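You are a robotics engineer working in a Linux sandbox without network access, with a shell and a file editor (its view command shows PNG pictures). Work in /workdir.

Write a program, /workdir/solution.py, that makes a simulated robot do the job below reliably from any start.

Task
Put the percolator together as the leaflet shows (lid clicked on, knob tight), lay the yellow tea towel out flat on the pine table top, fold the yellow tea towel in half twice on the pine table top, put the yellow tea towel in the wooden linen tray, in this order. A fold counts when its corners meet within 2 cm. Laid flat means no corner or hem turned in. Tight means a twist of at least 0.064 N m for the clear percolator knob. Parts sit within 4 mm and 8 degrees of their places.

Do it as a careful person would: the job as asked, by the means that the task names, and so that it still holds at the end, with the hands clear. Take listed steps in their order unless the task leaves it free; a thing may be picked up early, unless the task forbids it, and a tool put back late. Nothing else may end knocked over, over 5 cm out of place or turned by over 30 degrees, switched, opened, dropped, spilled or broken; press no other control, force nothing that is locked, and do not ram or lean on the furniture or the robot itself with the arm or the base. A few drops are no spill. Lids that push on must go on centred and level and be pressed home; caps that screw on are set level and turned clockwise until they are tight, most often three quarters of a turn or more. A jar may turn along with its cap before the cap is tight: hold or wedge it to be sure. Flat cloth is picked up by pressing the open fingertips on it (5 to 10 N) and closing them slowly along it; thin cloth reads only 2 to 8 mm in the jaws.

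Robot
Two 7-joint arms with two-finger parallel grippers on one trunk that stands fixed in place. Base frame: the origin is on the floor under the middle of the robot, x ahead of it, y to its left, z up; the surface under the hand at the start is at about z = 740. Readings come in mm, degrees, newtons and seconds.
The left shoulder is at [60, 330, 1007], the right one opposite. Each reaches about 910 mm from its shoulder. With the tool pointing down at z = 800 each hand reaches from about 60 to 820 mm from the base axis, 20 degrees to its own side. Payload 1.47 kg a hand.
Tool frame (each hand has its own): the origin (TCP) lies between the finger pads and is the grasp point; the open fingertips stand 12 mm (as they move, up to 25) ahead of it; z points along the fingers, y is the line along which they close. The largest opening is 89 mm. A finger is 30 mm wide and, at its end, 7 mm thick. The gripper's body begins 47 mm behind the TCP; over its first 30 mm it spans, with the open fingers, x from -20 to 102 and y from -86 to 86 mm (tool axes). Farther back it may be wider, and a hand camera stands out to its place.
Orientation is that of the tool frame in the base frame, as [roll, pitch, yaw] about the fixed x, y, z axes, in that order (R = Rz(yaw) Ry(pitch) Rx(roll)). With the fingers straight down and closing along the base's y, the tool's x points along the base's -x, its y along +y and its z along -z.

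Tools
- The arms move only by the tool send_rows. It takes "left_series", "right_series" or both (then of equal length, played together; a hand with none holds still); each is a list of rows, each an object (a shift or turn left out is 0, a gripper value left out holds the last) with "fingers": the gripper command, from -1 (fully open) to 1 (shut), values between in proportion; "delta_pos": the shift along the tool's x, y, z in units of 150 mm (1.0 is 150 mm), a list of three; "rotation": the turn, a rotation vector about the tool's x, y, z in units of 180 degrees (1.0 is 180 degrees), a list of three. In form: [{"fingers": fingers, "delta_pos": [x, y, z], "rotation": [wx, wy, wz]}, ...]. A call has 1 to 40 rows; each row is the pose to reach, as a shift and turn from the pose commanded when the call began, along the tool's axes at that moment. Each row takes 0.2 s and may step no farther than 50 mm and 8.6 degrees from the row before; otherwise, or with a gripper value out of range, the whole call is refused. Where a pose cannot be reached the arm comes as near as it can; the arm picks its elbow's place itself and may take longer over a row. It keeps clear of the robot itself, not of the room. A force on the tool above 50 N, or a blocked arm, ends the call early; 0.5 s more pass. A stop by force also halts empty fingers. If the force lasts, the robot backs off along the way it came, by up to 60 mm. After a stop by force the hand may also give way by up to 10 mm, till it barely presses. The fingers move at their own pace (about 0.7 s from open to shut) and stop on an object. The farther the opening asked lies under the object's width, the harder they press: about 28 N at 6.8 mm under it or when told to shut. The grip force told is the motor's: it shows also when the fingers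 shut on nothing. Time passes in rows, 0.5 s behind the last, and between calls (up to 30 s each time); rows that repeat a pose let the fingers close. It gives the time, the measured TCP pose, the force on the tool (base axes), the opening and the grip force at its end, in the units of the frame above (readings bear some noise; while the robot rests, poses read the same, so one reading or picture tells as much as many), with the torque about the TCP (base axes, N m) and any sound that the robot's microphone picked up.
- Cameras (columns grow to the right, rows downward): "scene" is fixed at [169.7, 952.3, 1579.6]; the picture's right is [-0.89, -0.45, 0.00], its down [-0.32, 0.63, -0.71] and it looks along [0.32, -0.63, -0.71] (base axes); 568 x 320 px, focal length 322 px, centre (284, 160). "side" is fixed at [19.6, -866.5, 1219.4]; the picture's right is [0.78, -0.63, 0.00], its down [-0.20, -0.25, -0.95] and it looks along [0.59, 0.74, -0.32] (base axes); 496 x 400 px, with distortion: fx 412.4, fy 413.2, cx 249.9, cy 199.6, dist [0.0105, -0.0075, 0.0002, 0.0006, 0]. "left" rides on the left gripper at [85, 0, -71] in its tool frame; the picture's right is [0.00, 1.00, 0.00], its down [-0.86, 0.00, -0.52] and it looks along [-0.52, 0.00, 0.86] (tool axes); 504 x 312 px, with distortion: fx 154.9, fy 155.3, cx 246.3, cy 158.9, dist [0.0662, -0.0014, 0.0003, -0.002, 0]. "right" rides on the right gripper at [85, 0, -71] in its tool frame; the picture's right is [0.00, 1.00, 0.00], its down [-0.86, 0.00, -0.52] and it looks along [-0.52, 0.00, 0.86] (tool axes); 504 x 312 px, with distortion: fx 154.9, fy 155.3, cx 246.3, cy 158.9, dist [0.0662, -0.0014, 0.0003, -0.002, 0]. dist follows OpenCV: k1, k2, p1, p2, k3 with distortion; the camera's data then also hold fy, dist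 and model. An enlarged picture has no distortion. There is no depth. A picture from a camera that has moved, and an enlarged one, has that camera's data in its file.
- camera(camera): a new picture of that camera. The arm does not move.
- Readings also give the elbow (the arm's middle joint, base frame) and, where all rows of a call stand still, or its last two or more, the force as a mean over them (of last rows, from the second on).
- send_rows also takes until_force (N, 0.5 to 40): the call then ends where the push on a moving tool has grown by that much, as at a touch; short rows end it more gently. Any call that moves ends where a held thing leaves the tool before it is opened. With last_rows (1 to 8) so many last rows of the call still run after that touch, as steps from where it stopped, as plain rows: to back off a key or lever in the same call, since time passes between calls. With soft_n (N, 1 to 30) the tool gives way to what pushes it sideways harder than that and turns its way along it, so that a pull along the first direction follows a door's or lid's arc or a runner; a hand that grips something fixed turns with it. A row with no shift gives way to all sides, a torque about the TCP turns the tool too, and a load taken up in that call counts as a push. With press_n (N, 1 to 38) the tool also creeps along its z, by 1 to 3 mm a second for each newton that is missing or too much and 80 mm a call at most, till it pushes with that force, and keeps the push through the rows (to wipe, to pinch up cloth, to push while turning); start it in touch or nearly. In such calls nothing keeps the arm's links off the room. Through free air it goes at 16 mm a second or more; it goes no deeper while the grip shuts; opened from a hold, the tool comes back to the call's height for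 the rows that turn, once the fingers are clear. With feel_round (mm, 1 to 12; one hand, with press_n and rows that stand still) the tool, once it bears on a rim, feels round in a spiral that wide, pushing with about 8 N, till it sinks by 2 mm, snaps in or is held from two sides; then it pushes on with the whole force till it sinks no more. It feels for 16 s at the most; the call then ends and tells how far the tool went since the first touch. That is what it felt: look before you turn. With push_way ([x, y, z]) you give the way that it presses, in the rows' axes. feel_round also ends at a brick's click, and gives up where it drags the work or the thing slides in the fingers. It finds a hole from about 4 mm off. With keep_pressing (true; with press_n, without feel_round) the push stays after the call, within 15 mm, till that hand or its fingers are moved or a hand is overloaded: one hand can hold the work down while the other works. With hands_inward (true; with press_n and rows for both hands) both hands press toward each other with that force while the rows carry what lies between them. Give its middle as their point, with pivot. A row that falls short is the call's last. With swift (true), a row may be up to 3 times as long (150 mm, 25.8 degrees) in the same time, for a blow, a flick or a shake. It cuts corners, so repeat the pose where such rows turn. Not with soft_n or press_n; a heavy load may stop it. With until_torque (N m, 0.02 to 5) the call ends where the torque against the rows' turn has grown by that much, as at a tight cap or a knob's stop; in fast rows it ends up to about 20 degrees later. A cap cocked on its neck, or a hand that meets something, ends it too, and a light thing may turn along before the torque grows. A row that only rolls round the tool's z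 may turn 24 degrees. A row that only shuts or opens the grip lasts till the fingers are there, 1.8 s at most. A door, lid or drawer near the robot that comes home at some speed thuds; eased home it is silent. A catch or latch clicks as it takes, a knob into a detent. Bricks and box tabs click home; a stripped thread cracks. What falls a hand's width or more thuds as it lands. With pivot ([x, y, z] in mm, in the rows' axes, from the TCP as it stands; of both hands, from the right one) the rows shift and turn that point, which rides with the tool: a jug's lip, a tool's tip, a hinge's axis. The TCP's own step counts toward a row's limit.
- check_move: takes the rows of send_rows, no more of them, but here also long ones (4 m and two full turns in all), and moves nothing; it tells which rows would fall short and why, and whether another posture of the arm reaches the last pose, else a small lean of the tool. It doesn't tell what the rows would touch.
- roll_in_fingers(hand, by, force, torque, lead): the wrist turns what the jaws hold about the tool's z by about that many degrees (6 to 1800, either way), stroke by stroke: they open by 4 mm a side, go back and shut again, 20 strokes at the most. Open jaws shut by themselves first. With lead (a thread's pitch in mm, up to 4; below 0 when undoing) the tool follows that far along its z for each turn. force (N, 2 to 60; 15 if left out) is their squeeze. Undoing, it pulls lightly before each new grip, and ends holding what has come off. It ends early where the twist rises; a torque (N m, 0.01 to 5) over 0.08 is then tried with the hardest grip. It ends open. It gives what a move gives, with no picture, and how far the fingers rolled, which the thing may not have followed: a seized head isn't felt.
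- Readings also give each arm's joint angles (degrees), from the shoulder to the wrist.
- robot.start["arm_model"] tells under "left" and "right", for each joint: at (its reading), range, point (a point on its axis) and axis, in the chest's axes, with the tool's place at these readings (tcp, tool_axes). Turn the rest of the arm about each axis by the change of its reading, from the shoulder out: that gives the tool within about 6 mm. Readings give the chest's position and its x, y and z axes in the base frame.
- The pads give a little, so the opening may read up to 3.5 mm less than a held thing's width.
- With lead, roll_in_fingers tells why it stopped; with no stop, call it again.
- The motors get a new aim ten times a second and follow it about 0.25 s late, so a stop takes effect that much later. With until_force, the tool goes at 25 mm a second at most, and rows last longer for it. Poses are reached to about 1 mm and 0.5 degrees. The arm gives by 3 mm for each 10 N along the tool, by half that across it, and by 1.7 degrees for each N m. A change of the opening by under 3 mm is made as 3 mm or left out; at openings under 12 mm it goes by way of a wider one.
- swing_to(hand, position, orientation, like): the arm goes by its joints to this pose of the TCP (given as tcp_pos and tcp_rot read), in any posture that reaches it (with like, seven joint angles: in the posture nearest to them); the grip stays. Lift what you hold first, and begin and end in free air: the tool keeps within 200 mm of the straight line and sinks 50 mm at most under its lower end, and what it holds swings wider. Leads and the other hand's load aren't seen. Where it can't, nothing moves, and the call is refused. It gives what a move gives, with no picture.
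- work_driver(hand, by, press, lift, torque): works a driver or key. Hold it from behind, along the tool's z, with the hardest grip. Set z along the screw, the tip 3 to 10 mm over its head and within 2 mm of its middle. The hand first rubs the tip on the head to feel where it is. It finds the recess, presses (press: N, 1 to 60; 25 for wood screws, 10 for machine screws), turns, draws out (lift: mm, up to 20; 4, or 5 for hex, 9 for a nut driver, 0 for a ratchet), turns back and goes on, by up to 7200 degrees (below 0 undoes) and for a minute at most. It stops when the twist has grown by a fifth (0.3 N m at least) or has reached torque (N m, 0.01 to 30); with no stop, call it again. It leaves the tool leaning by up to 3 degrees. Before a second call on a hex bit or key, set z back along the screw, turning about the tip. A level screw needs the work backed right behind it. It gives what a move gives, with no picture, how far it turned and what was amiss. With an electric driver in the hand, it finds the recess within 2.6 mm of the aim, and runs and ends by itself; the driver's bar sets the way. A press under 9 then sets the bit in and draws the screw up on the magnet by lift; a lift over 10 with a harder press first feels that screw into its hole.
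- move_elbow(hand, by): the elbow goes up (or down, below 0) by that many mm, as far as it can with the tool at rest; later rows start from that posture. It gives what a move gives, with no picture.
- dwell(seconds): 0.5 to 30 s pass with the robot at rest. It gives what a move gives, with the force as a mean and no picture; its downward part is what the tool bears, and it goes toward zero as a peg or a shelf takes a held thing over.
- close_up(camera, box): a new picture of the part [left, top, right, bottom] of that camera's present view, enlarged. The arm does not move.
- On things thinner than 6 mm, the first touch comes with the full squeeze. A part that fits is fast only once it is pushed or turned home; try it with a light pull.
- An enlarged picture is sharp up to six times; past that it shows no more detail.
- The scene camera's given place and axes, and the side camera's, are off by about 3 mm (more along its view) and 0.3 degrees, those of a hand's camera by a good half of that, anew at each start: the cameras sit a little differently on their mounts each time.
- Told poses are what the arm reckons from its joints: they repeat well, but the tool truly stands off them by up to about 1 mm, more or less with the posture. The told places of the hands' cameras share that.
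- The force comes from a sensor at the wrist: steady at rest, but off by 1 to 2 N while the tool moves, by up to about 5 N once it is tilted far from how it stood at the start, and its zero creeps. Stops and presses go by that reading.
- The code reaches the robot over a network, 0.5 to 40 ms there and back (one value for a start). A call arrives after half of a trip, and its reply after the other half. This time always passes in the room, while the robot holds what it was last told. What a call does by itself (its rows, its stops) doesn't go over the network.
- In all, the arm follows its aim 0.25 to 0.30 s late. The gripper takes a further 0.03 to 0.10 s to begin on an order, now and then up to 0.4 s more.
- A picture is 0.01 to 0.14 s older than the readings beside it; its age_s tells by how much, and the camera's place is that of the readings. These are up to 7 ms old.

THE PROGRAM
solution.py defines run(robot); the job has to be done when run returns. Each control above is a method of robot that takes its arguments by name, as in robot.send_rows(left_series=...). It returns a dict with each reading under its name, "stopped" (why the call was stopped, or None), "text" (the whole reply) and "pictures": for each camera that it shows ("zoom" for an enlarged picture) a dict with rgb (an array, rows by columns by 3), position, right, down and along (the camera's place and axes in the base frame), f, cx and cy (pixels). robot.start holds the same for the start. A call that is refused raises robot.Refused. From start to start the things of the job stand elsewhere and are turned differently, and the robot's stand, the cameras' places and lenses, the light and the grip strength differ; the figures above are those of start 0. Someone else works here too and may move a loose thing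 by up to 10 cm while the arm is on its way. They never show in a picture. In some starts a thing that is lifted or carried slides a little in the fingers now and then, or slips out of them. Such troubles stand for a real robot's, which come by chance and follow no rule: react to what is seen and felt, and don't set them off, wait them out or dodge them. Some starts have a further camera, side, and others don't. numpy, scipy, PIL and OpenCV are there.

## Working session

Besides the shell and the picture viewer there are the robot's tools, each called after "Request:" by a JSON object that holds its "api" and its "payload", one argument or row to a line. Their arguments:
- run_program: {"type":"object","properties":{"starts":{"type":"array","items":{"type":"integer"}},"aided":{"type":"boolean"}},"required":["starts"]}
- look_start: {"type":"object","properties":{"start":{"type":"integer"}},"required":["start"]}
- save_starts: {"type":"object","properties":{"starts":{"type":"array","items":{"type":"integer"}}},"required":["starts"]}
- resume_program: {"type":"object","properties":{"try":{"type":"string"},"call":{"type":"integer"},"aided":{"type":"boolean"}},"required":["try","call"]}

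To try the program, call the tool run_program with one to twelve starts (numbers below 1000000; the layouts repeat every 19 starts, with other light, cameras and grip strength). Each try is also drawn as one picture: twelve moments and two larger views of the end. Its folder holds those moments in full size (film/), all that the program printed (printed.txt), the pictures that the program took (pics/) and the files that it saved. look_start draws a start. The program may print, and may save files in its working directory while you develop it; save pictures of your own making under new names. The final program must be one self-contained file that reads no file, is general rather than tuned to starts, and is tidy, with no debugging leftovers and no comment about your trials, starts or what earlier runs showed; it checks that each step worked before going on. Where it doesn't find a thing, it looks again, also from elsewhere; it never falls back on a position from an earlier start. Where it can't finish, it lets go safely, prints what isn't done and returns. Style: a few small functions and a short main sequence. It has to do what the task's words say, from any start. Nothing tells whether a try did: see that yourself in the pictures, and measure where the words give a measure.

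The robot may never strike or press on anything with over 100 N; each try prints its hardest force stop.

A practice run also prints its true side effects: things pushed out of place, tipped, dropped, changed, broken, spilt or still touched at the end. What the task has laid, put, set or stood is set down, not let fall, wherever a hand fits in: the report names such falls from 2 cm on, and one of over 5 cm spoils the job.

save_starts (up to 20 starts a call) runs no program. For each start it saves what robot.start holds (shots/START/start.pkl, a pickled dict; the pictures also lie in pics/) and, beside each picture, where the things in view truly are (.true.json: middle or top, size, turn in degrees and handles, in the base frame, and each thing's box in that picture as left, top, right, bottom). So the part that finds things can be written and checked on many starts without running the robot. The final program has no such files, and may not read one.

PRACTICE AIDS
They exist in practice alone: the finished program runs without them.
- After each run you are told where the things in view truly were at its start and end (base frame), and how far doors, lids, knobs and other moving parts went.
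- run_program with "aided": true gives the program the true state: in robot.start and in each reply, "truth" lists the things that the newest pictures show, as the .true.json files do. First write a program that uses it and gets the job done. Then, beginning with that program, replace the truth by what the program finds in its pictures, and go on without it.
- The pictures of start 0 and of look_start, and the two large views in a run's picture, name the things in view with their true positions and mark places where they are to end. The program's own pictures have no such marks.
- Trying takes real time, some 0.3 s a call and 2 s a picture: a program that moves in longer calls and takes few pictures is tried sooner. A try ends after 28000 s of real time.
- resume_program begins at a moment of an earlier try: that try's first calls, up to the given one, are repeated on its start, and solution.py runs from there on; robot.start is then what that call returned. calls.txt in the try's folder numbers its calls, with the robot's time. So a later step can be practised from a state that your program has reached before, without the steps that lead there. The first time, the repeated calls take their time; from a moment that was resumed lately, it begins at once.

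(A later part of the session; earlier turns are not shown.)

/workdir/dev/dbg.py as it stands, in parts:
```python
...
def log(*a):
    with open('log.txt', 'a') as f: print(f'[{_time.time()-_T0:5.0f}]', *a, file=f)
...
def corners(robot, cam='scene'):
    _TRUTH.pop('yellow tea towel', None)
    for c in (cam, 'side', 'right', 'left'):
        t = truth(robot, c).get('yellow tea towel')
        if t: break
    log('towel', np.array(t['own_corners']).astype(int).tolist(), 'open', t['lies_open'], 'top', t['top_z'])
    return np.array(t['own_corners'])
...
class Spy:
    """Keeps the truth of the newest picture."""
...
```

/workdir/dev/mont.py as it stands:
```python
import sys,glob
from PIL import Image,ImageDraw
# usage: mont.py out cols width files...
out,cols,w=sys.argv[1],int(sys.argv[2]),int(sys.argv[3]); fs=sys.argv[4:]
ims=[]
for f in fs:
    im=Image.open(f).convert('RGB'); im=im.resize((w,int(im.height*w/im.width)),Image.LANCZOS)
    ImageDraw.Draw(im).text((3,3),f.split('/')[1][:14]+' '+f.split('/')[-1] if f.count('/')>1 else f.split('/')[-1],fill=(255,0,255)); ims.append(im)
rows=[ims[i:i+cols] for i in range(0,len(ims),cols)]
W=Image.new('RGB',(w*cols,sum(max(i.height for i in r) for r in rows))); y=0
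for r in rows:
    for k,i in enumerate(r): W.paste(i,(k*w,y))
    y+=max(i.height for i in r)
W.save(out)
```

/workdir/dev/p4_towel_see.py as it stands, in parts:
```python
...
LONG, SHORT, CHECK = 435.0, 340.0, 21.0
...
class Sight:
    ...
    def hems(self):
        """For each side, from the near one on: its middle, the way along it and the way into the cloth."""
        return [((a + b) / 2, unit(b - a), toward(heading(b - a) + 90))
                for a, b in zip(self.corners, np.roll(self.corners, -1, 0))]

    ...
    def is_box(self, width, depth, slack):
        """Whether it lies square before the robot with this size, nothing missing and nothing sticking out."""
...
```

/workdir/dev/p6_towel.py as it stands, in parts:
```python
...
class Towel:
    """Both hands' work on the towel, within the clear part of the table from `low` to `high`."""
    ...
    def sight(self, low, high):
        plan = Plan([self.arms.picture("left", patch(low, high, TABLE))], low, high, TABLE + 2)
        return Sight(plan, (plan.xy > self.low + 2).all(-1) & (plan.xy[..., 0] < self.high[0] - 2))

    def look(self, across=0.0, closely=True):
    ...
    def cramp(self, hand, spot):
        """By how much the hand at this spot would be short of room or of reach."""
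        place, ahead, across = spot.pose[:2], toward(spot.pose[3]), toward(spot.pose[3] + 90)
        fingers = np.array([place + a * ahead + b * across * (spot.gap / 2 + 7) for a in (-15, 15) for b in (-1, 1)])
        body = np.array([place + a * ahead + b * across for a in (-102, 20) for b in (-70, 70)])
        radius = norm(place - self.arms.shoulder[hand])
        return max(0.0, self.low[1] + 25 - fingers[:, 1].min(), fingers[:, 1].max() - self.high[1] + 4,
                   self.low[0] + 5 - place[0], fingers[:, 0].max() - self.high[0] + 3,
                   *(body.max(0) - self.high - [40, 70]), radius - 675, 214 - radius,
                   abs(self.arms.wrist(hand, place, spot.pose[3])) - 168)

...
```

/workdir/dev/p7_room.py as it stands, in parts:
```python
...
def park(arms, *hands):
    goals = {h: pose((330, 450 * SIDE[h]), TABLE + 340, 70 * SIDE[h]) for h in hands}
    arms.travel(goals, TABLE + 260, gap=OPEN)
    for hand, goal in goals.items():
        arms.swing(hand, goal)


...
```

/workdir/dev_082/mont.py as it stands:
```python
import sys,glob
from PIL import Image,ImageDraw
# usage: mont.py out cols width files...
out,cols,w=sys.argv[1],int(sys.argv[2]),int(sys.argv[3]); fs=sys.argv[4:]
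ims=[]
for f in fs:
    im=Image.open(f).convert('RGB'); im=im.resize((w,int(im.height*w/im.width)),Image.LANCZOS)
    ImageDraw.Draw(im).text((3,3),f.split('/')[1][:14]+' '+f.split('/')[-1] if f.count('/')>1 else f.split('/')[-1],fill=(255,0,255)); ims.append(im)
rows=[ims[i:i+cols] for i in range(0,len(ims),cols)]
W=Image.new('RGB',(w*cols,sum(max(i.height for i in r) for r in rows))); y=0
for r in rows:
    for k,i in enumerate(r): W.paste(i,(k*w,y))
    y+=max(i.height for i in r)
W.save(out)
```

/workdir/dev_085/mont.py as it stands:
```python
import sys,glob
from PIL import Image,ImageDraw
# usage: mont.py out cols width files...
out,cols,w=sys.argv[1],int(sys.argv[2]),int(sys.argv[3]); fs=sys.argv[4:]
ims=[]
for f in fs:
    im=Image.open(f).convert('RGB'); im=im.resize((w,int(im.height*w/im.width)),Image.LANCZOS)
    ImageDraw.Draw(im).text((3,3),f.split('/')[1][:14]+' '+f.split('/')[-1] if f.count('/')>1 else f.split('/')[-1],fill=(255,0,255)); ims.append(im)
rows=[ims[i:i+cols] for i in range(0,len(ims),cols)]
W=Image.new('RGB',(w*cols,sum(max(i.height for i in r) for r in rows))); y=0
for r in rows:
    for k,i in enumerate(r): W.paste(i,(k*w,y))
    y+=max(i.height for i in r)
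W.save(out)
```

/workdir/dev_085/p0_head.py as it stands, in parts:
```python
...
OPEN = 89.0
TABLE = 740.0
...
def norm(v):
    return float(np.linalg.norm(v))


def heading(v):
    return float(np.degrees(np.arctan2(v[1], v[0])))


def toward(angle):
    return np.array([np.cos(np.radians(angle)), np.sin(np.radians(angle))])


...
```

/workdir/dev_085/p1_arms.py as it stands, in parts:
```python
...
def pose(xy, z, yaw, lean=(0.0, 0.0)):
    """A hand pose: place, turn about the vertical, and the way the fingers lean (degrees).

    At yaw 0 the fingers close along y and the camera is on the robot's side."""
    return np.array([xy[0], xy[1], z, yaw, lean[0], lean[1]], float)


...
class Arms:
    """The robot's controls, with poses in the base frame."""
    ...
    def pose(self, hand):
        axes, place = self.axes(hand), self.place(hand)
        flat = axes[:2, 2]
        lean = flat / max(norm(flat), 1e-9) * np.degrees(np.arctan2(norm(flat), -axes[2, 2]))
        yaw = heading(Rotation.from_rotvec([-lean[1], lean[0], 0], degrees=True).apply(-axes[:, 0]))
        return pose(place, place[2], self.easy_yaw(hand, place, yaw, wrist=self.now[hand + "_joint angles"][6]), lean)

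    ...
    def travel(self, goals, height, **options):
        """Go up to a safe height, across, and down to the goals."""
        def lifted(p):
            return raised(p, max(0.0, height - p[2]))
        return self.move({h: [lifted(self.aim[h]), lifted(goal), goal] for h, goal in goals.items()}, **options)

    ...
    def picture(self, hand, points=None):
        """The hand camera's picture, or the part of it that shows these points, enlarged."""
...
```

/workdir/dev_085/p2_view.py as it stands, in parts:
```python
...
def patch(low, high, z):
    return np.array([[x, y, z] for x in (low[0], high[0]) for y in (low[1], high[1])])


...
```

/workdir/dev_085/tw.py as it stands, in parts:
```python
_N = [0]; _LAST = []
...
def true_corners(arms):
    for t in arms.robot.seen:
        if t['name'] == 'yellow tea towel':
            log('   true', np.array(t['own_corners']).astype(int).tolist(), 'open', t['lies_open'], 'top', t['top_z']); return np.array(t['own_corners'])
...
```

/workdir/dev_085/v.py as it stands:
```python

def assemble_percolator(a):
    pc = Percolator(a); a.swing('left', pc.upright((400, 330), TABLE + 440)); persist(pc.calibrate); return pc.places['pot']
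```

```bash
cd /workdir
python3 - <<'E'
def sub(f, a, b):
    s=open(f).read(); assert s.count(a)==1, (f, a, s.count(a)); open(f,'w').write(s.replace(a,b))
sub('dev/p6_towel.py','fingers[:, 1].max() - self.high[1] + 4,','fingers[:, 1].max() - self.high[1] + 14,')
E
cat > dev/e55.py <<'E'

def low_views(self, sight):
    arms, corner = self.arms, sight.corners[2]
    middle, way, inward = sight.hems()[1]
    back = toward(heading(inward) + 15)
    park(arms, "left")
    out = []
    for run in (215, 150):
        r = arms.travel({"right": pose(corner + run * back, TABLE + 85, heading(back) - 180, -25 * back)}, TABLE + (200 if run > 200 else 0), gap=OPEN)
        low, high = np.floor(corner - [130, 90]), np.floor(corner + [60, 70])
        v = arms.picture("right", patch(low, high, TABLE)); out.append(v.__dict__)
        if r: log('LOWVIEW', r)
    c = true_corners(arms); _N[0] += 1
    _pickle.dump(dict(views=out, corners=sight.corners, true=c, zone=np.r_[self.low, self.high]), open(f'v{_N[0]:02d}.pkl', 'wb'))
    park(arms, "right")
    return c[np.argmin(np.linalg.norm(c[:, :2] - corner, axis=1)), 2] - 741
_lies_flat = Towel.lies_flat
_SEEN = []
def lies_flat(self, sight, slack):
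    if not sight.is_box(LONG, SHORT, 30): return False
    ok = _lies_flat(self, sight, slack)
    z = low_views(self, sight); _SEEN.append(z); log('RISE', z, ok)
    if len(_SEEN) >= 4: raise SystemExit
    return False
Towel.lies_flat = lies_flat
_call = Arms.call
def _capped(self, *a, **k):
    if getattr(self, 'now', {}).get('t', 0) > 640: log('TROUBLE time cap reached'); raise SystemExit
    return _call(self, *a, **k)
Arms.call = _capped
E
cat > dev/e56.py <<'E'
Arms.call = _call
def run(robot):
    robot = Spy(robot); a = Arms(robot); a.camera_shift['left'] = np.array([0.2, 0.3, -1.5])
    tw = Towel(a, None, (214, -340), (604, 264))
    s = tw.look(); log(low_views(tw, s)); s.corners[2] = [570, -250]; log(low_views(tw, s))
E
./mk.sh p5_percolator.py p7_room.py p6_towel.py tw.py p8_main.py v.py e55.py e56.py
```

```text
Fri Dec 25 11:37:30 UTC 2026
```

Request:
{"api": "run_program", "payload": {
  "starts": [0],
  "aided": true
}}

```text
start 0: the program ran to its end; ended at 28 s after 26 calls; force stops 0; side effects: none; picture: runs/091_start0/film.png
truly, at the start (base frame, mm): percolator pot middle [642.0, 453.0, 802.0], turned -110.0 degrees; pump stem middle [478.0, 328.0, 808.0], turned -87.0 degrees; grounds basket middle [470.0, 421.0, 764.0], turned -87.0 degrees; spreader plate middle [367.0, 337.0, 750.0], turned -87.0 degrees; percolator lid middle [365.0, 462.0, 756.0], turned -87.0 degrees; clear percolator knob middle [468.0, 510.0, 758.0], turned -87.0 degrees; yellow tea towel middle [495.0, 66.0, 764.0], its own corners [[411.0, -12.0, 741.0], [472.0, 118.0, 741.0], [432.0, 136.0, 741.0], [576.0, -43.0, 741.0]], 21% lying open; pine table top top [670.0, 98.0, 740.0], turned 90.0 degrees; linen box top [506.0, -154.0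, 746.0], turned -92.0 degrees; wooden linen tray middle [506.0, -154.0, 762.0], turned -92.0 degrees; draining tray middle [415.0, 415.0, 746.0], turned -87.0 degrees; percolator leaflet middle [770.0, 98.0, 873.0], turned -90.0 degrees
truly, at the end (base frame, mm): percolator pot middle [642.0, 453.0, 802.0], turned -110.0 degrees; pump stem middle [478.0, 328.0, 808.0], turned -87.0 degrees; grounds basket middle [470.0, 421.0, 764.0], turned -87.0 degrees; spreader plate middle [367.0, 337.0, 750.0], turned -87.0 degrees; percolator lid middle [365.0, 462.0, 756.0], turned -87.0 degrees; clear percolator knob middle [468.0, 510.0, 758.0], turned -87.0 degrees; yellow tea towel middle [495.0, 66.0, 764.0], its own corners [[411.0, -12.0, 741.0], [472.0, 118.0, 741.0], [432.0, 136.0, 741.0], [576.0, -43.0, 741.0]], 21% lying open; pine table top top [670.0, 98.0, 740.0], turned 90.0 degrees; linen box top [506.0, -154.0, 746.0], turned -92.0 degrees; draining tray middle [415.0, 415.0, 746.0], turned -87.0 degrees; ginger tin middle [435.0, -635.0, 778.0], turned -95.0 degrees; nutmeg tin middle [515.0, -635.0, 778.0], turned -84.0 degrees; paprika tin middle [440.0, -730.0, 778.0], turned -86.0 degrees
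```

```bash
cd /workdir; cat runs/091_start0/log.txt | cut -c1-200; python3 - <<'E'
import pickle,glob,cv2
for i,f in enumerate(sorted(glob.glob('runs/091_start0/v*.pkl'))):
    d=pickle.load(open(f,'rb'))
    for j,v in enumerate(d['views']): print(v['eye'],v['rgb'].shape,v['focal']); cv2.imwrite(f'/tmp/v{i}{j}.png',v['rgb'][...,::-1])
E
python3 dev/mont.py /tmp/m.png 2 600 /tmp/v00.png /tmp/v01.png /tmp/v10.png /tmp/v11.png
```

```text
[    2] SHORT [('l', array([ 421,   44, 1113]), array([ 424,   -6, 1120,    0,   -8,    0]))] ['ow 9: the arm would meet the other arm; short by 15.0 mm and 0.0 degrees)']
[    6]    true [[411, -12, 741], [472, 118, 741], [432, 136, 741], [576, -43, 741]] open 0.21 top 828.0
[    6] LOOK1  area 0.216 hems []
[   11] SHORT [('r', array([537, 106, 966]), array([575, 174, 825, -80,   4, -24]))] ['row 11: the arm is stretched; short by 10.0 mm and 3.0 degrees)']
[   12] LOWVIEW out of reach
[   13] SHORT [('r', array([545, 105, 940]), array([586, 110, 825, -80,   4, -24]))] ['ow 3: the arm is stretched; short by 30.0 mm and 5.0 degrees)']
[   14] LOWVIEW out of reach
[   14]    true [[411, -12, 741], [472, 118, 741], [432, 136, 741], [576, -43, 741]] open 0.21 top 828.0
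[   15] SHORT [('r', array([545, 104, 944]), array([ 330, -450, 1080,  -70,    0,    0]))] ['ow 1: the arm is stretched; short by 25.0 mm and 0.0 degrees)']
[   16] 0.0
[   20] SHORT [('r', array([ 643, -149,  964]), array([ 710,  -87,  825, -130,  -16,  -18]))] ['row 12: the arm is stretched; short by 11.0 mm and 1.0 degrees)']
[   22] LOWVIEW out of reach
[   23] SHORT [('r', array([ 653, -143,  893]), array([ 668, -136,  825, -130,  -16,  -18]))] ['ow 4: the arm is stretched; short by 35.0 mm and 3.0 degrees)']
[   24] LOWVIEW out of reach
[   24]    true [[411, -12, 741], [472, 118, 741], [432, 136, 741], [576, -43, 741]] open 0.21 top 828.0
[   25] SHORT [('r', array([ 650, -144,  904]), array([ 330, -450, 1080,  -70,    0,    0]))] ['ow 1: the arm is stretched; short by 24.0 mm and 0.0 degrees)']
[   26] 0.0
[ 484.8  193.2 1013.5] (313, 504, 3) [597.3 597.3]
[499.7 197.7 981.7] (313, 504, 3) [611.3 611.3]
[ 698.8  -61.4 1000.4] (313, 504, 3) [637.8 637.8]
[715.6 -58.2 925.6] (313, 504, 3) [663.8 663.8]
```

View /tmp/m.png

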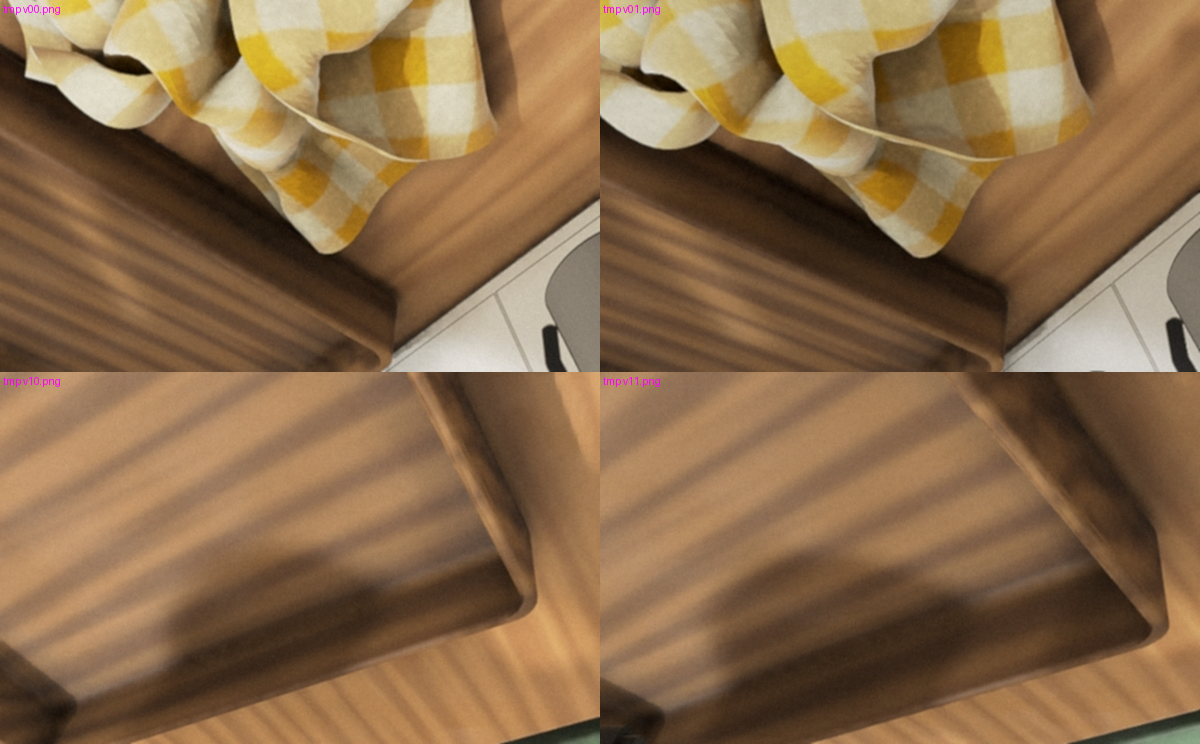

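```bash
cd /workdir; ./mk.sh p5_percolator.py p7_room.py p6_towel.py tw.py p8_main.py v.py e55.py
```

```text
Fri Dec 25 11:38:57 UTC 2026
```

Request:
{"api": "run_program", "payload": {
  "starts": [76,78,79,80,81,82,83,84,85,88,90,91],
  "aided": true
}}

```text
start 76: the program ran to its end; ended at 394 s after 234 calls; force stops 0; side effects: linen box was pushed out of place; picture: runs/092_start76/film.png
truly, at the start (base frame, mm): percolator pot middle [642.0, 453.0, 802.0], turned -110.0 degrees; pump stem middle [478.0, 328.0, 808.0], turned -87.0 degrees; grounds basket middle [470.0, 421.0, 764.0], turned -87.0 degrees; spreader plate middle [367.0, 337.0, 750.0], turned -87.0 degrees; percolator lid middle [365.0, 462.0, 756.0], turned -87.0 degrees; clear percolator knob middle [468.0, 510.0, 758.0], turned -87.0 degrees; yellow tea towel middle [495.0, 67.0, 764.0], its own corners [[411.0, -12.0, 741.0], [472.0, 118.0, 741.0], [432.0, 136.0, 741.0], [576.0, -43.0, 741.0]], 21% lying open; pine table top top [670.0, 98.0, 740.0], turned 90.0 degrees; linen box top [506.0, -154.0, 746.0], turned -92.0 degrees; wooden linen tray middle [506.0, -154.0, 762.0], turned -92.0 degrees; draining tray middle [415.0, 415.0, 746.0], turned -87.0 degrees; percolator leaflet middle [770.0, 98.0, 873.0], turned -90.0 degrees
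truly, at the end (base frame, mm): percolator pot middle [642.0, 453.0, 802.0], turned -110.0 degrees; pump stem middle [478.0, 328.0, 808.0], turned -87.0 degrees; grounds basket middle [470.0, 421.0, 764.0], turned -87.0 degrees; spreader plate middle [367.0, 337.0, 750.0], turned -87.0 degrees; percolator lid middle [365.0, 462.0, 756.0], turned -87.0 degrees; clear percolator knob middle [468.0, 510.0, 758.0], turned -87.0 degrees; yellow tea towel middle [457.0, 8.0, 741.0], its own corners [[623.0, 225.0, 753.0], [618.0, -209.0, 758.0], [290.0, -211.0, 741.0], [292.0, 224.0, 749.0]], 99% lying open; pine table top top [670.0, 98.0, 740.0], turned 90.0 degrees; linen box top [446.0, -451.0, 746.0], turned -90.0 degrees; wooden linen tray middle [446.0, -451.0, 762.0], turned -90.0 degrees; draining tray middle [415.0, 415.0, 746.0], turned -87.0 degrees; ginger tin middle [435.0, -635.0, 778.0], turned -95.0 degrees; nutmeg tin middle [515.0, -635.0, 778.0], turned -84.0 degrees; paprika tin middle [440.0, -730.0, 778.0], turned -86.0 degrees

start 78: the program ran to its end; ended at 643 s after 311 calls; force stops 0; side effects: linen box was pushed out of place; picture: runs/092_start78/film.png
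truly, at the start (base frame, mm): percolator pot middle [570.0, 303.0, 802.0], turned 85.0 degrees; pump stem middle [438.0, 140.0, 808.0], turned -85.0 degrees; grounds basket middle [427.0, 232.0, 764.0], turned -85.0 degrees; spreader plate middle [327.0, 146.0, 750.0], turned -85.0 degrees; percolator lid middle [321.0, 271.0, 756.0], turned -85.0 degrees; clear percolator knob middle [423.0, 321.0, 758.0], turned -85.0 degrees; yellow tea towel middle [436.0, -98.0, 770.0], its own corners [[349.0, -153.0, 741.0], [428.0, -42.0, 741.0], [373.0, -4.0, 741.0], [545.0, -186.0, 781.0]], 19% lying open; pine table top top [620.0, -52.0, 740.0], turned 90.0 degrees; linen box top [427.0, -305.0, 746.0], turned -66.0 degrees; draining tray middle [373.0, 225.0, 746.0], turned -85.0 degrees; wooden linen tray middle [427.0, -305.0, 762.0], turned -66.0 degrees; percolator leaflet middle [720.0, -52.0, 873.0], turned -90.0 degrees
truly, at the end (base frame, mm): percolator pot middle [570.0, 303.0, 802.0], turned 85.0 degrees; pump stem middle [438.0, 140.0, 808.0], turned -85.0 degrees; grounds basket middle [427.0, 232.0, 764.0], turned -85.0 degrees; spreader plate middle [327.0, 146.0, 750.0], turned -85.0 degrees; percolator lid middle [321.0, 271.0, 756.0], turned -85.0 degrees; clear percolator knob middle [423.0, 321.0, 758.0], turned -85.0 degrees; yellow tea towel middle [454.0, -188.0, 742.0], its own corners [[334.0, 46.0, 751.0], [269.0, -368.0, 760.0], [580.0, -420.0, 756.0], [555.0, -24.0, 759.0]], 90% lying open; pine table top top [620.0, -52.0, 740.0], turned 90.0 degrees; linen box top [403.0, -599.0, 746.0], turned -90.0 degrees; draining tray middle [373.0, 225.0, 746.0], turned -85.0 degrees; wooden linen tray middle [403.0, -599.0, 762.0], turned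 -90.0 degrees; percolator leaflet middle [737.0, -52.0, 873.0], turned -90.0 degrees; ginger tin middle [385.0, -785.0, 778.0], turned -95.0 degrees

start 79: the program ran to its end; ended at 404 s after 237 calls; force stops 0; side effects: linen box was pushed out of place; picture: runs/092_start79/film.png
truly, at the start (base frame, mm): percolator pot middle [641.0, 379.0, 802.0], turned 130.0 degrees; pump stem middle [479.0, 237.0, 808.0], turned -80.0 degrees; grounds basket middle [460.0, 328.0, 764.0], turned -80.0 degrees; spreader plate middle [368.0, 232.0, 750.0], turned -80.0 degrees; percolator lid middle [350.0, 356.0, 756.0], turned -80.0 degrees; clear percolator knob middle [447.0, 416.0, 758.0], turned -80.0 degrees; yellow tea towel middle [508.0, -11.0, 766.0], its own corners [[423.0, -80.0, 741.0], [499.0, 40.0, 741.0], [454.0, 68.0, 761.0], [606.0, -94.0, 741.0]], 20% lying open; pine table top top [670.0, -2.0, 740.0], turned 90.0 degrees; linen box top [453.0, -306.0, 746.0], turned -97.0 degrees; draining tray middle [406.0, 315.0, 746.0], turned -80.0 degrees; wooden linen tray middle [453.0, -306.0, 762.0], turned -97.0 degrees
truly, at the end (base frame, mm): percolator pot middle [641.0, 379.0, 802.0], turned 130.0 degrees; pump stem middle [479.0, 237.0, 808.0], turned -80.0 degrees; grounds basket middle [460.0, 328.0, 764.0], turned -80.0 degrees; spreader plate middle [368.0, 232.0, 750.0], turned -80.0 degrees; percolator lid middle [350.0, 356.0, 756.0], turned -80.0 degrees; clear percolator knob middle [447.0, 416.0, 758.0], turned -80.0 degrees; yellow tea towel middle [462.0, -107.0, 741.0], its own corners [[300.0, -331.0, 741.0], [293.0, 102.0, 741.0], [619.0, 115.0, 755.0], [626.0, -306.0, 751.0]], 100% lying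 open; pine table top top [670.0, -2.0, 740.0], turned 90.0 degrees; linen box top [449.0, -536.0, 746.0], turned -90.0 degrees; wooden linen tray middle [449.0, -536.0, 762.0], turned -90.0 degrees; draining tray middle [406.0, 315.0, 746.0], turned -80.0 degrees; ginger tin middle [435.0, -735.0, 778.0], turned -95.0 degrees

start 80: the program ran to its end; ended at 618 s after 350 calls; force stops 1, the hardest at 50 N; side effects: linen box was pushed out of place; picture: runs/092_start80/film.png
truly, at the start (base frame, mm): percolator pot middle [597.0, 314.0, 802.0], turned -53.0 degrees; pump stem middle [441.0, 218.0, 808.0], turned -92.0 degrees; grounds basket middle [442.0, 311.0, 764.0], turned -92.0 degrees; spreader plate middle [332.0, 237.0, 750.0], turned -92.0 degrees; percolator lid middle [341.0, 362.0, 756.0], turned -92.0 degrees; clear percolator knob middle [448.0, 400.0, 758.0], turned -92.0 degrees; yellow tea towel middle [431.0, -59.0, 765.0], its own corners [[345.0, -129.0, 741.0], [420.0, 2.0, 741.0], [378.0, 32.0, 744.0], [528.0, -143.0, 741.0]], 20% lying open; pine table top top [670.0, -2.0, 740.0], turned 90.0 degrees; linen box top [485.0, -324.0, 746.0], turned -85.0 degrees; draining tray middle [387.0, 310.0, 746.0], turned -92.0 degrees; wooden linen tray middle [485.0, -324.0, 762.0], turned -85.0 degrees
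truly, at the end (base frame, mm): percolator pot middle [597.0, 314.0, 802.0], turned -53.0 degrees; pump stem middle [441.0, 218.0, 808.0], turned -92.0 degrees; grounds basket middle [442.0, 311.0, 764.0], turned -92.0 degrees; spreader plate middle [332.0, 237.0, 750.0], turned -92.0 degrees; percolator lid middle [341.0, 362.0, 756.0], turned -92.0 degrees; clear percolator knob middle [448.0, 400.0, 758.0], turned -92.0 degrees; yellow tea towel middle [466.0, -90.0, 742.0], its own corners [[639.0, 116.0, 745.0], [623.0, -303.0, 742.0], [288.0, -300.0, 741.0], [322.0, 130.0, 753.0]], 98% lying open; pine table top top [670.0, -2.0, 740.0], turned 90.0 degrees; linen box top [447.0, -526.0, 746.0], turned -90.0 degrees; wooden linen tray middle [447.0, -526.0, 762.0], turned -90.0 degrees; draining tray middle [387.0, 310.0, 746.0], turned -92.0 degrees; ginger tin middle [435.0, -735.0, 778.0], turned -95.0 degrees

start 81: the program ran to its end; ended at 447 s after 274 calls; force stops 0; side effects: linen box was pushed out of place; picture: runs/092_start81/film.png
truly, at the start (base frame, mm): percolator pot middle [557.0, 432.0, 802.0], turned 156.0 degrees; pump stem middle [402.0, 332.0, 808.0], turned -88.0 degrees; grounds basket middle [396.0, 425.0, 764.0], turned -88.0 degrees; spreader plate middle [291.0, 343.0, 750.0], turned -88.0 degrees; percolator lid middle [291.0, 468.0, 756.0], turned -88.0 degrees; clear percolator knob middle [395.0, 514.0, 758.0], turned -88.0 degrees; yellow tea towel middle [452.0, 87.0, 769.0], its own corners [[370.0, 15.0, 741.0], [440.0, 128.0, 741.0], [395.0, 168.0, 741.0], [536.0, 1.0, 741.0]], 19% lying open; pine table top top [620.0, 98.0, 740.0], turned 90.0 degrees; linen box top [436.0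, -236.0, 746.0], turned -94.0 degrees; draining tray middle [341.0, 420.0, 746.0], turned -88.0 degrees; percolator leaflet middle [714.0, 105.0, 873.0], turned -89.0 degrees; wooden linen tray middle [436.0, -236.0, 762.0], turned -94.0 degrees; swivel spout middle [650.0, 655.0, 792.0], turned -90.0 degrees
truly, at the end (base frame, mm): percolator pot middle [557.0, 432.0, 802.0], turned 156.0 degrees; pump stem middle [402.0, 332.0, 808.0], turned -88.0 degrees; grounds basket middle [396.0, 425.0, 764.0], turned -88.0 degrees; spreader plate middle [291.0, 343.0, 750.0], turned -88.0 degrees; percolator lid middle [291.0, 468.0, 756.0], turned -88.0 degrees; clear percolator knob middle [395.0, 514.0, 758.0], turned -88.0 degrees; yellow tea towel middle [436.0, 16.0, 741.0], its own corners [[599.0, -202.0, 755.0], [590.0, 224.0, 757.0], [270.0, 238.0, 741.0], [271.0, -200.0, 741.0]], 99% lying open; pine table top top [620.0, 98.0, 740.0], turned 90.0 degrees; linen box top [400.0, -451.0, 746.0], turned -90.0 degrees; wooden linen tray middle [400.0, -451.0, 762.0], turned -90.0 degrees; draining tray middle [341.0, 420.0, 746.0], turned -88.0 degrees; ginger tin middle [385.0, -635.0, 778.0], turned -95.0 degrees; nutmeg tin middle [465.0, -635.0, 778.0], turned -84.0 degrees; moving label middle [605.0, -615.0, 815.0], turned -90.0 degrees; paprika tin middle [390.0, -730.0, 778.0], turned -86.0 degrees; oregano tin middle [470.0, -730.0, 778.0], turned -93.0 degrees

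start 82: the program ran to its end; ended at 581 s after 324 calls; force stops 0; side effects: linen box was pushed out of place; picture: runs/092_start82/film.png
truly, at the start (base frame, mm): percolator pot middle [581.0, 331.0, 802.0], turned 137.0 degrees; pump stem middle [401.0, 176.0, 808.0], turned -89.0 degrees; grounds basket middle [397.0, 269.0, 764.0], turned -89.0 degrees; spreader plate middle [291.0, 190.0, 750.0], turned -89.0 degrees; percolator lid middle [294.0, 315.0, 756.0], turned -89.0 degrees; clear percolator knob middle [400.0, 358.0, 758.0], turned -89.0 degrees; yellow tea towel middle [452.0, -98.0, 767.0], its own corners [[369.0, -162.0, 741.0], [423.0, -44.0, 741.0], [389.0, -29.0, 741.0], [539.0, -188.0, 741.0]], 20% lying open; pine table top top [620.0, -52.0, 740.0], turned 90.0 degrees; linen box top [396.0, -347.0, 746.0], turned -86.0 degrees; wooden linen tray middle [396.0, -347.0, 762.0], turned -86.0 degrees; percolator leaflet middle [687.0, -55.0, 873.0], turned -92.0 degrees; draining tray middle [343.0, 265.0, 746.0], turned -89.0 degrees
truly, at the end (base frame, mm): percolator pot middle [581.0, 331.0, 802.0], turned 137.0 degrees; pump stem middle [401.0, 176.0, 808.0], turned -89.0 degrees; grounds basket middle [397.0, 269.0, 764.0], turned -89.0 degrees; spreader plate middle [291.0, 190.0, 750.0], turned -89.0 degrees; percolator lid middle [294.0, 315.0, 756.0], turned -89.0 degrees; clear percolator knob middle [400.0, 358.0, 758.0], turned -89.0 degrees; yellow tea towel middle [421.0, -138.0, 741.0], its own corners [[589.0, -352.0, 754.0], [583.0, 77.0, 753.0], [255.0, 81.0, 741.0], [262.0, -351.0, 752.0]], 100% lying open; pine table top top [620.0, -52.0, 740.0], turned 90.0 degrees; linen box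 top [390.0, -570.0, 746.0], turned -90.0 degrees; wooden linen tray middle [390.0, -570.0, 762.0], turned -90.0 degrees; draining tray middle [343.0, 265.0, 746.0], turned -89.0 degrees; swivel spout middle [650.0, 505.0, 792.0], turned -90.0 degrees; nylon bearing ring middle [555.0, 605.0, 744.0], turned -90.0 degrees

start 83: the program ran to its end; ended at 472 s after 274 calls; force stops 0; side effects: linen box was pushed out of place; picture: runs/092_start83/film.png
truly, at the start (base frame, mm): percolator pot middle [583.0, 284.0, 802.0], turned 156.0 degrees; pump stem middle [394.0, 192.0, 808.0], turned -94.0 degrees; grounds basket middle [398.0, 285.0, 764.0], turned -94.0 degrees; spreader plate middle [286.0, 215.0, 750.0], turned -94.0 degrees; percolator lid middle [299.0, 340.0, 756.0], turned -94.0 degrees; clear percolator knob middle [408.0, 374.0, 758.0], turned -94.0 degrees; yellow tea towel middle [450.0, -7.0, 768.0], its own corners [[366.0, -70.0, 741.0], [448.0, 29.0, 741.0], [396.0, 70.0, 741.0], [527.0, -123.0, 741.0]], 20% lying open; pine table top top [620.0, -2.0, 740.0], turned 90.0 degrees; linen box top [399.0, -338.0, 746.0], turned -98.0 degrees; draining tray middle [343.0, 286.0, 746.0], turned -94.0 degrees; percolator leaflet middle [697.0, -21.0, 873.0], turned -93.0 degrees; wooden linen tray middle [399.0, -338.0, 762.0], turned -98.0 degrees
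truly, at the end (base frame, mm): percolator pot middle [583.0, 284.0, 802.0], turned 156.0 degrees; pump stem middle [394.0, 192.0, 808.0], turned -94.0 degrees; grounds basket middle [398.0, 285.0, 764.0], turned -94.0 degrees; spreader plate middle [286.0, 215.0, 750.0], turned -94.0 degrees; percolator lid middle [299.0, 340.0, 756.0], turned -94.0 degrees; clear percolator knob middle [408.0, 374.0, 758.0], turned -94.0 degrees; yellow tea towel middle [421.0, -131.0, 741.0], its own corners [[589.0, -347.0, 745.0], [592.0, 80.0, 750.0], [257.0, 92.0, 741.0], [256.0, -345.0, 744.0]], 100% lying open; pine table top top [620.0, -2.0, 740.0], turned 90.0 degrees; linen box top [394.0, -551.0, 746.0], turned -90.0 degrees; wooden linen tray middle [394.0, -551.0, 762.0], turned -90.0 degrees; draining tray middle [343.0, 286.0, 746.0], turned -94.0 degrees; ginger tin middle [385.0, -735.0, 778.0], turned -95.0 degrees; nutmeg tin middle [465.0, -735.0, 778.0], turned -84.0 degrees; swivel spout middle [650.0, 555.0, 792.0], turned -90.0 degrees

start 84: the program ran to its end; ended at 640 s after 355 calls; force stops 0; side effects: linen box was pushed out of place; picture: runs/092_start84/film.png
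truly, at the start (base frame, mm): percolator pot middle [560.0, 366.0, 802.0], turned 5.0 degrees; pump stem middle [394.0, 219.0, 808.0], turned -92.0 degrees; grounds basket middle [395.0, 312.0, 764.0], turned -92.0 degrees; spreader plate middle [285.0, 238.0, 750.0], turned -92.0 degrees; percolator lid middle [294.0, 363.0, 756.0], turned -92.0 degrees; clear percolator knob middle [402.0, 401.0, 758.0], turned -92.0 degrees; yellow tea towel middle [485.0, 4.0, 765.0], its own corners [[389.0, -63.0, 741.0], [478.0, 45.0, 741.0], [429.0, 83.0, 741.0], [545.0, -134.0, 741.0]], 23% lying open; pine table top top [620.0, -2.0, 740.0], turned 90.0 degrees; linen box top [447.0, -363.0, 746.0], turned -91.0 degrees; draining tray middle [340.0, 311.0, 746.0], turned -92.0 degrees; percolator leaflet middle [690.0, -3.0, 873.0], turned -86.0 degrees; wooden linen tray middle [447.0, -363.0, 762.0], turned -91.0 degrees
truly, at the end (base frame, mm): percolator pot middle [560.0, 366.0, 802.0], turned 5.0 degrees; pump stem middle [394.0, 219.0, 808.0], turned -92.0 degrees; grounds basket middle [395.0, 312.0, 764.0], turned -92.0 degrees; spreader plate middle [285.0, 238.0, 750.0], turned -92.0 degrees; percolator lid middle [294.0, 363.0, 756.0], turned -92.0 degrees; clear percolator knob middle [402.0, 401.0, 758.0], turned -92.0 degrees; yellow tea towel middle [439.0, -108.0, 741.0], its own corners [[622.0, -311.0, 741.0], [586.0, 118.0, 751.0], [259.0, 99.0, 741.0], [292.0, -339.0, 741.0]], 99% lying open; pine table top top [620.0, -2.0, 740.0], turned 90.0 degrees; linen box top [395.0, -525.0, 746.0], turned -90.0 degrees; wooden linen tray middle [395.0, -525.0, 762.0], turned -90.0 degrees; draining tray middle [340.0, 311.0, 746.0], turned -92.0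 degrees; ginger tin middle [385.0, -735.0, 778.0], turned -95.0 degrees; nutmeg tin middle [465.0, -735.0, 778.0], turned -84.0 degrees; swivel spout middle [650.0, 555.0, 792.0], turned -90.0 degrees

start 85: the program ran to its end; ended at 644 s after 330 calls; force stops 0; side effects: linen box was pushed out of place; check towel is still touched; picture: runs/092_start85/film.png
truly, at the start (base frame, mm): percolator pot middle [585.0, 344.0, 802.0], turned 6.0 degrees; pump stem middle [401.0, 196.0, 808.0], turned -99.0 degrees; grounds basket middle [413.0, 288.0, 764.0], turned -99.0 degrees; spreader plate middle [295.0, 229.0, 750.0], turned -99.0 degrees; percolator lid middle [319.0, 351.0, 756.0], turned -99.0 degrees; clear percolator knob middle [430.0, 376.0, 758.0], turned -99.0 degrees; yellow tea towel middle [461.0, 15.0, 769.0], its own corners [[373.0, -44.0, 741.0], [462.0, 75.0, 741.0], [404.0, 115.0, 743.0], [535.0, -88.0, 741.0]], 20% lying open; pine table top top [620.0, -2.0, 740.0], turned 90.0 degrees; linen box top [409.0, -358.0, 746.0], turned -88.0 degrees; draining tray middle [358.0, 294.0, 746.0], turned -99.0 degrees; percolator leaflet middle [676.0, 32.0, 873.0], turned -93.0 degrees; wooden linen tray middle [409.0, -358.0, 762.0], turned -88.0 degrees
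truly, at the end (base frame, mm): percolator pot middle [585.0, 344.0, 802.0], turned 6.0 degrees; pump stem middle [401.0, 196.0, 808.0], turned -99.0 degrees; grounds basket middle [413.0, 288.0, 764.0], turned -99.0 degrees; spreader plate middle [295.0, 229.0, 750.0], turned -99.0 degrees; percolator lid middle [319.0, 351.0, 756.0], turned -99.0 degrees; clear percolator knob middle [430.0, 376.0, 758.0], turned -99.0 degrees; yellow tea towel middle [446.0, -141.0, 744.0], its own corners [[554.0, -350.0, 760.0], [515.0, 39.0, 778.0], [311.0, -10.0, 762.0], [283.0, -339.0, 756.0]], 70% lying open; pine table top top [620.0, -2.0, 740.0], turned 90.0 degrees; linen box top [402.0, -553.0, 746.0], turned -90.0 degrees; percolator leaflet middle [716.0, 35.0, 873.0], turned -90.0 degrees; wooden linen tray middle [402.0, -553.0, 762.0], turned -90.0 degrees; draining tray middle [358.0, 294.0, 746.0], turned -99.0 degrees; moving label middle [605.0, -715.0, 815.0], turned -90.0 degrees; pod tower leaflet middle [929.0, -227.0, 873.0], turned -90.0 degrees; label feeder middle [631.0, -715.0, 777.0], turned -90.0 degrees; nutmeg tin middle [465.0, -735.0, 778.0], turned -84.0 degrees

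start 88: the program ran to its end; ended at 479 s after 274 calls; force stops 0; side effects: linen box was pushed out of place; picture: runs/092_start88/film.png
truly, at the start (base frame, mm): percolator pot middle [562.0, 339.0, 802.0], turned -48.0 degrees; pump stem middle [406.0, 250.0, 808.0], turned -87.0 degrees; grounds basket middle [399.0, 343.0, 764.0], turned -87.0 degrees; spreader plate middle [296.0, 260.0, 750.0], turned -87.0 degrees; percolator lid middle [293.0, 385.0, 756.0], turned -87.0 degrees; clear percolator knob middle [397.0, 432.0, 758.0], turned -87.0 degrees; yellow tea towel middle [452.0, -18.0, 765.0], its own corners [[366.0, -89.0, 741.0], [435.0, 27.0, 743.0], [410.0, 65.0, 742.0], [537.0, -123.0, 741.0]], 21% lying open; pine table top top [620.0, -2.0, 740.0], turned 90.0 degrees; linen box top [452.0, -254.0, 746.0], turned -83.0 degrees; draining tray middle [344.0, 337.0, 746.0], turned -87.0 degrees; percolator leaflet middle [720.0, -2.0, 873.0], turned -90.0 degrees; wooden linen tray middle [452.0, -254.0, 762.0], turned -83.0 degrees; swivel spout middle [650.0, 555.0, 792.0], turned -90.0 degrees; spout rest middle [653.0, 555.0, 763.0], turned -90.0 degrees
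truly, at the end (base frame, mm): percolator pot middle [562.0, 339.0, 802.0], turned -48.0 degrees; pump stem middle [406.0, 250.0, 808.0], turned -87.0 degrees; grounds basket middle [399.0, 343.0, 764.0], turned -87.0 degrees; spreader plate middle [296.0, 260.0, 750.0], turned -87.0 degrees; percolator lid middle [293.0, 385.0, 756.0], turned -87.0 degrees; clear percolator knob middle [397.0, 432.0, 758.0], turned -87.0 degrees; yellow tea towel middle [436.0, -69.0, 741.0], its own corners [[601.0, -287.0, 755.0], [600.0, 144.0, 753.0], [269.0, 151.0, 741.0], [271.0, -288.0, 741.0]], 100% lying open; pine table top top [620.0, -2.0, 740.0], turned 90.0 degrees; linen box top [401.0, -502.0, 746.0], turned -90.0 degrees; wooden linen tray middle [401.0, -502.0, 762.0], turned -90.0 degrees; draining tray middle [344.0, 337.0, 746.0], turned -87.0 degrees; ginger tin middle [385.0, -735.0, 778.0], turned -95.0 degrees; nutmeg tin middle [465.0, -735.0, 778.0], turned -84.0 degrees; swivel spout middle [650.0, 555.0, 792.0], turned -90.0 degrees

start 90: the program ran to its end; ended at 640 s after 343 calls; force stops 0; side effects: linen box was pushed out of place; check towel is still touched; picture: runs/092_start90/film.png
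truly, at the start (base frame, mm): percolator pot middle [592.0, 459.0, 802.0], turned -95.0 degrees; pump stem middle [425.0, 320.0, 808.0], turned -97.0 degrees; grounds basket middle [433.0, 413.0, 764.0], turned -97.0 degrees; spreader plate middle [318.0, 348.0, 750.0], turned -97.0 degrees; percolator lid middle [336.0, 471.0, 756.0], turned -97.0 degrees; clear percolator knob middle [446.0, 501.0, 758.0], turned -97.0 degrees; yellow tea towel middle [423.0, 42.0, 767.0], its own corners [[333.0, -22.0, 741.0], [399.0, 74.0, 741.0], [370.0, 124.0, 741.0], [503.0, -60.0, 741.0]], 20% lying open; pine table top top [620.0, 98.0, 740.0], turned 90.0 degrees; linen box top [430.0, -255.0, 746.0], turned -97.0 degrees; percolator leaflet middle [670.0, 143.0, 873.0], turned -80.0 degrees; wooden linen tray middle [430.0, -255.0, 762.0], turned -97.0 degrees
truly, at the end (base frame, mm): percolator pot middle [592.0, 459.0, 802.0], turned -95.0 degrees; pump stem middle [425.0, 320.0, 808.0], turned -97.0 degrees; grounds basket middle [433.0, 413.0, 764.0], turned -97.0 degrees; spreader plate middle [318.0, 348.0, 750.0], turned -97.0 degrees; percolator lid middle [336.0, 471.0, 756.0], turned -97.0 degrees; clear percolator knob middle [446.0, 501.0, 758.0], turned -97.0 degrees; yellow tea towel middle [391.0, 4.0, 954.0], its own corners [[377.0, 201.0, 819.0], [379.0, -178.0, 822.0], [386.0, -150.0, 1116.0], [387.0, 143.0, 1140.0]], 22% lying open; pine table top top [620.0, 98.0, 740.0], turned 90.0 degrees; linen box top [397.0, -451.0, 746.0], turned -90.0 degrees

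start 91: the program ran to its end; ended at 643 s after 364 calls; force stops 0; side effects: linen box was pushed out of place; picture: runs/092_start91/film.png
truly, at the start (base frame, mm): percolator pot middle [606.0, 266.0, 802.0], turned 86.0 degrees; pump stem middle [476.0, 191.0, 808.0], turned -81.0 degrees; grounds basket middle [459.0, 282.0, 764.0], turned -81.0 degrees; spreader plate middle [366.0, 188.0, 750.0], turned -81.0 degrees; percolator lid middle [349.0, 312.0, 756.0], turned -81.0 degrees; clear percolator knob middle [447.0, 371.0, 758.0], turned -81.0 degrees; yellow tea towel middle [463.0, -31.0, 768.0], its own corners [[381.0, -101.0, 741.0], [449.0, 25.0, 741.0], [402.0, 39.0, 741.0], [544.0, -154.0, 741.0]], 23% lying open; pine table top top [670.0, -2.0, 740.0], turned 90.0 degrees; linen box top [463.0, -290.0, 746.0], turned -79.0 degrees; draining tray middle [405.0, 271.0, 746.0], turned -81.0 degrees; wooden linen tray middle [463.0, -290.0, 762.0], turned -79.0 degrees
truly, at the end (base frame, mm): percolator pot middle [606.0, 266.0, 802.0], turned 86.0 degrees; pump stem middle [476.0, 191.0, 808.0], turned -81.0 degrees; grounds basket middle [459.0, 282.0, 764.0], turned -81.0 degrees; spreader plate middle [366.0, 188.0, 750.0], turned -81.0 degrees; percolator lid middle [349.0, 312.0, 756.0], turned -81.0 degrees; clear percolator knob middle [447.0, 371.0, 758.0], turned -81.0 degrees; yellow tea towel middle [456.0, -153.0, 741.0], its own corners [[621.0, -371.0, 755.0], [615.0, 61.0, 756.0], [289.0, 64.0, 741.0], [294.0, -364.0, 753.0]], 100% lying open; pine table top top [670.0, -2.0, 740.0], turned 90.0 degrees; linen box top [423.0, -554.0, 746.0], turned -90.0 degrees; wooden linen tray middle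 [423.0, -554.0, 762.0], turned -90.0 degrees; ginger tin middle [435.0, -735.0, 778.0], turned -95.0 degrees; percolator leaflet middle [770.0, -2.0, 873.0], turned -90.0 degrees
```

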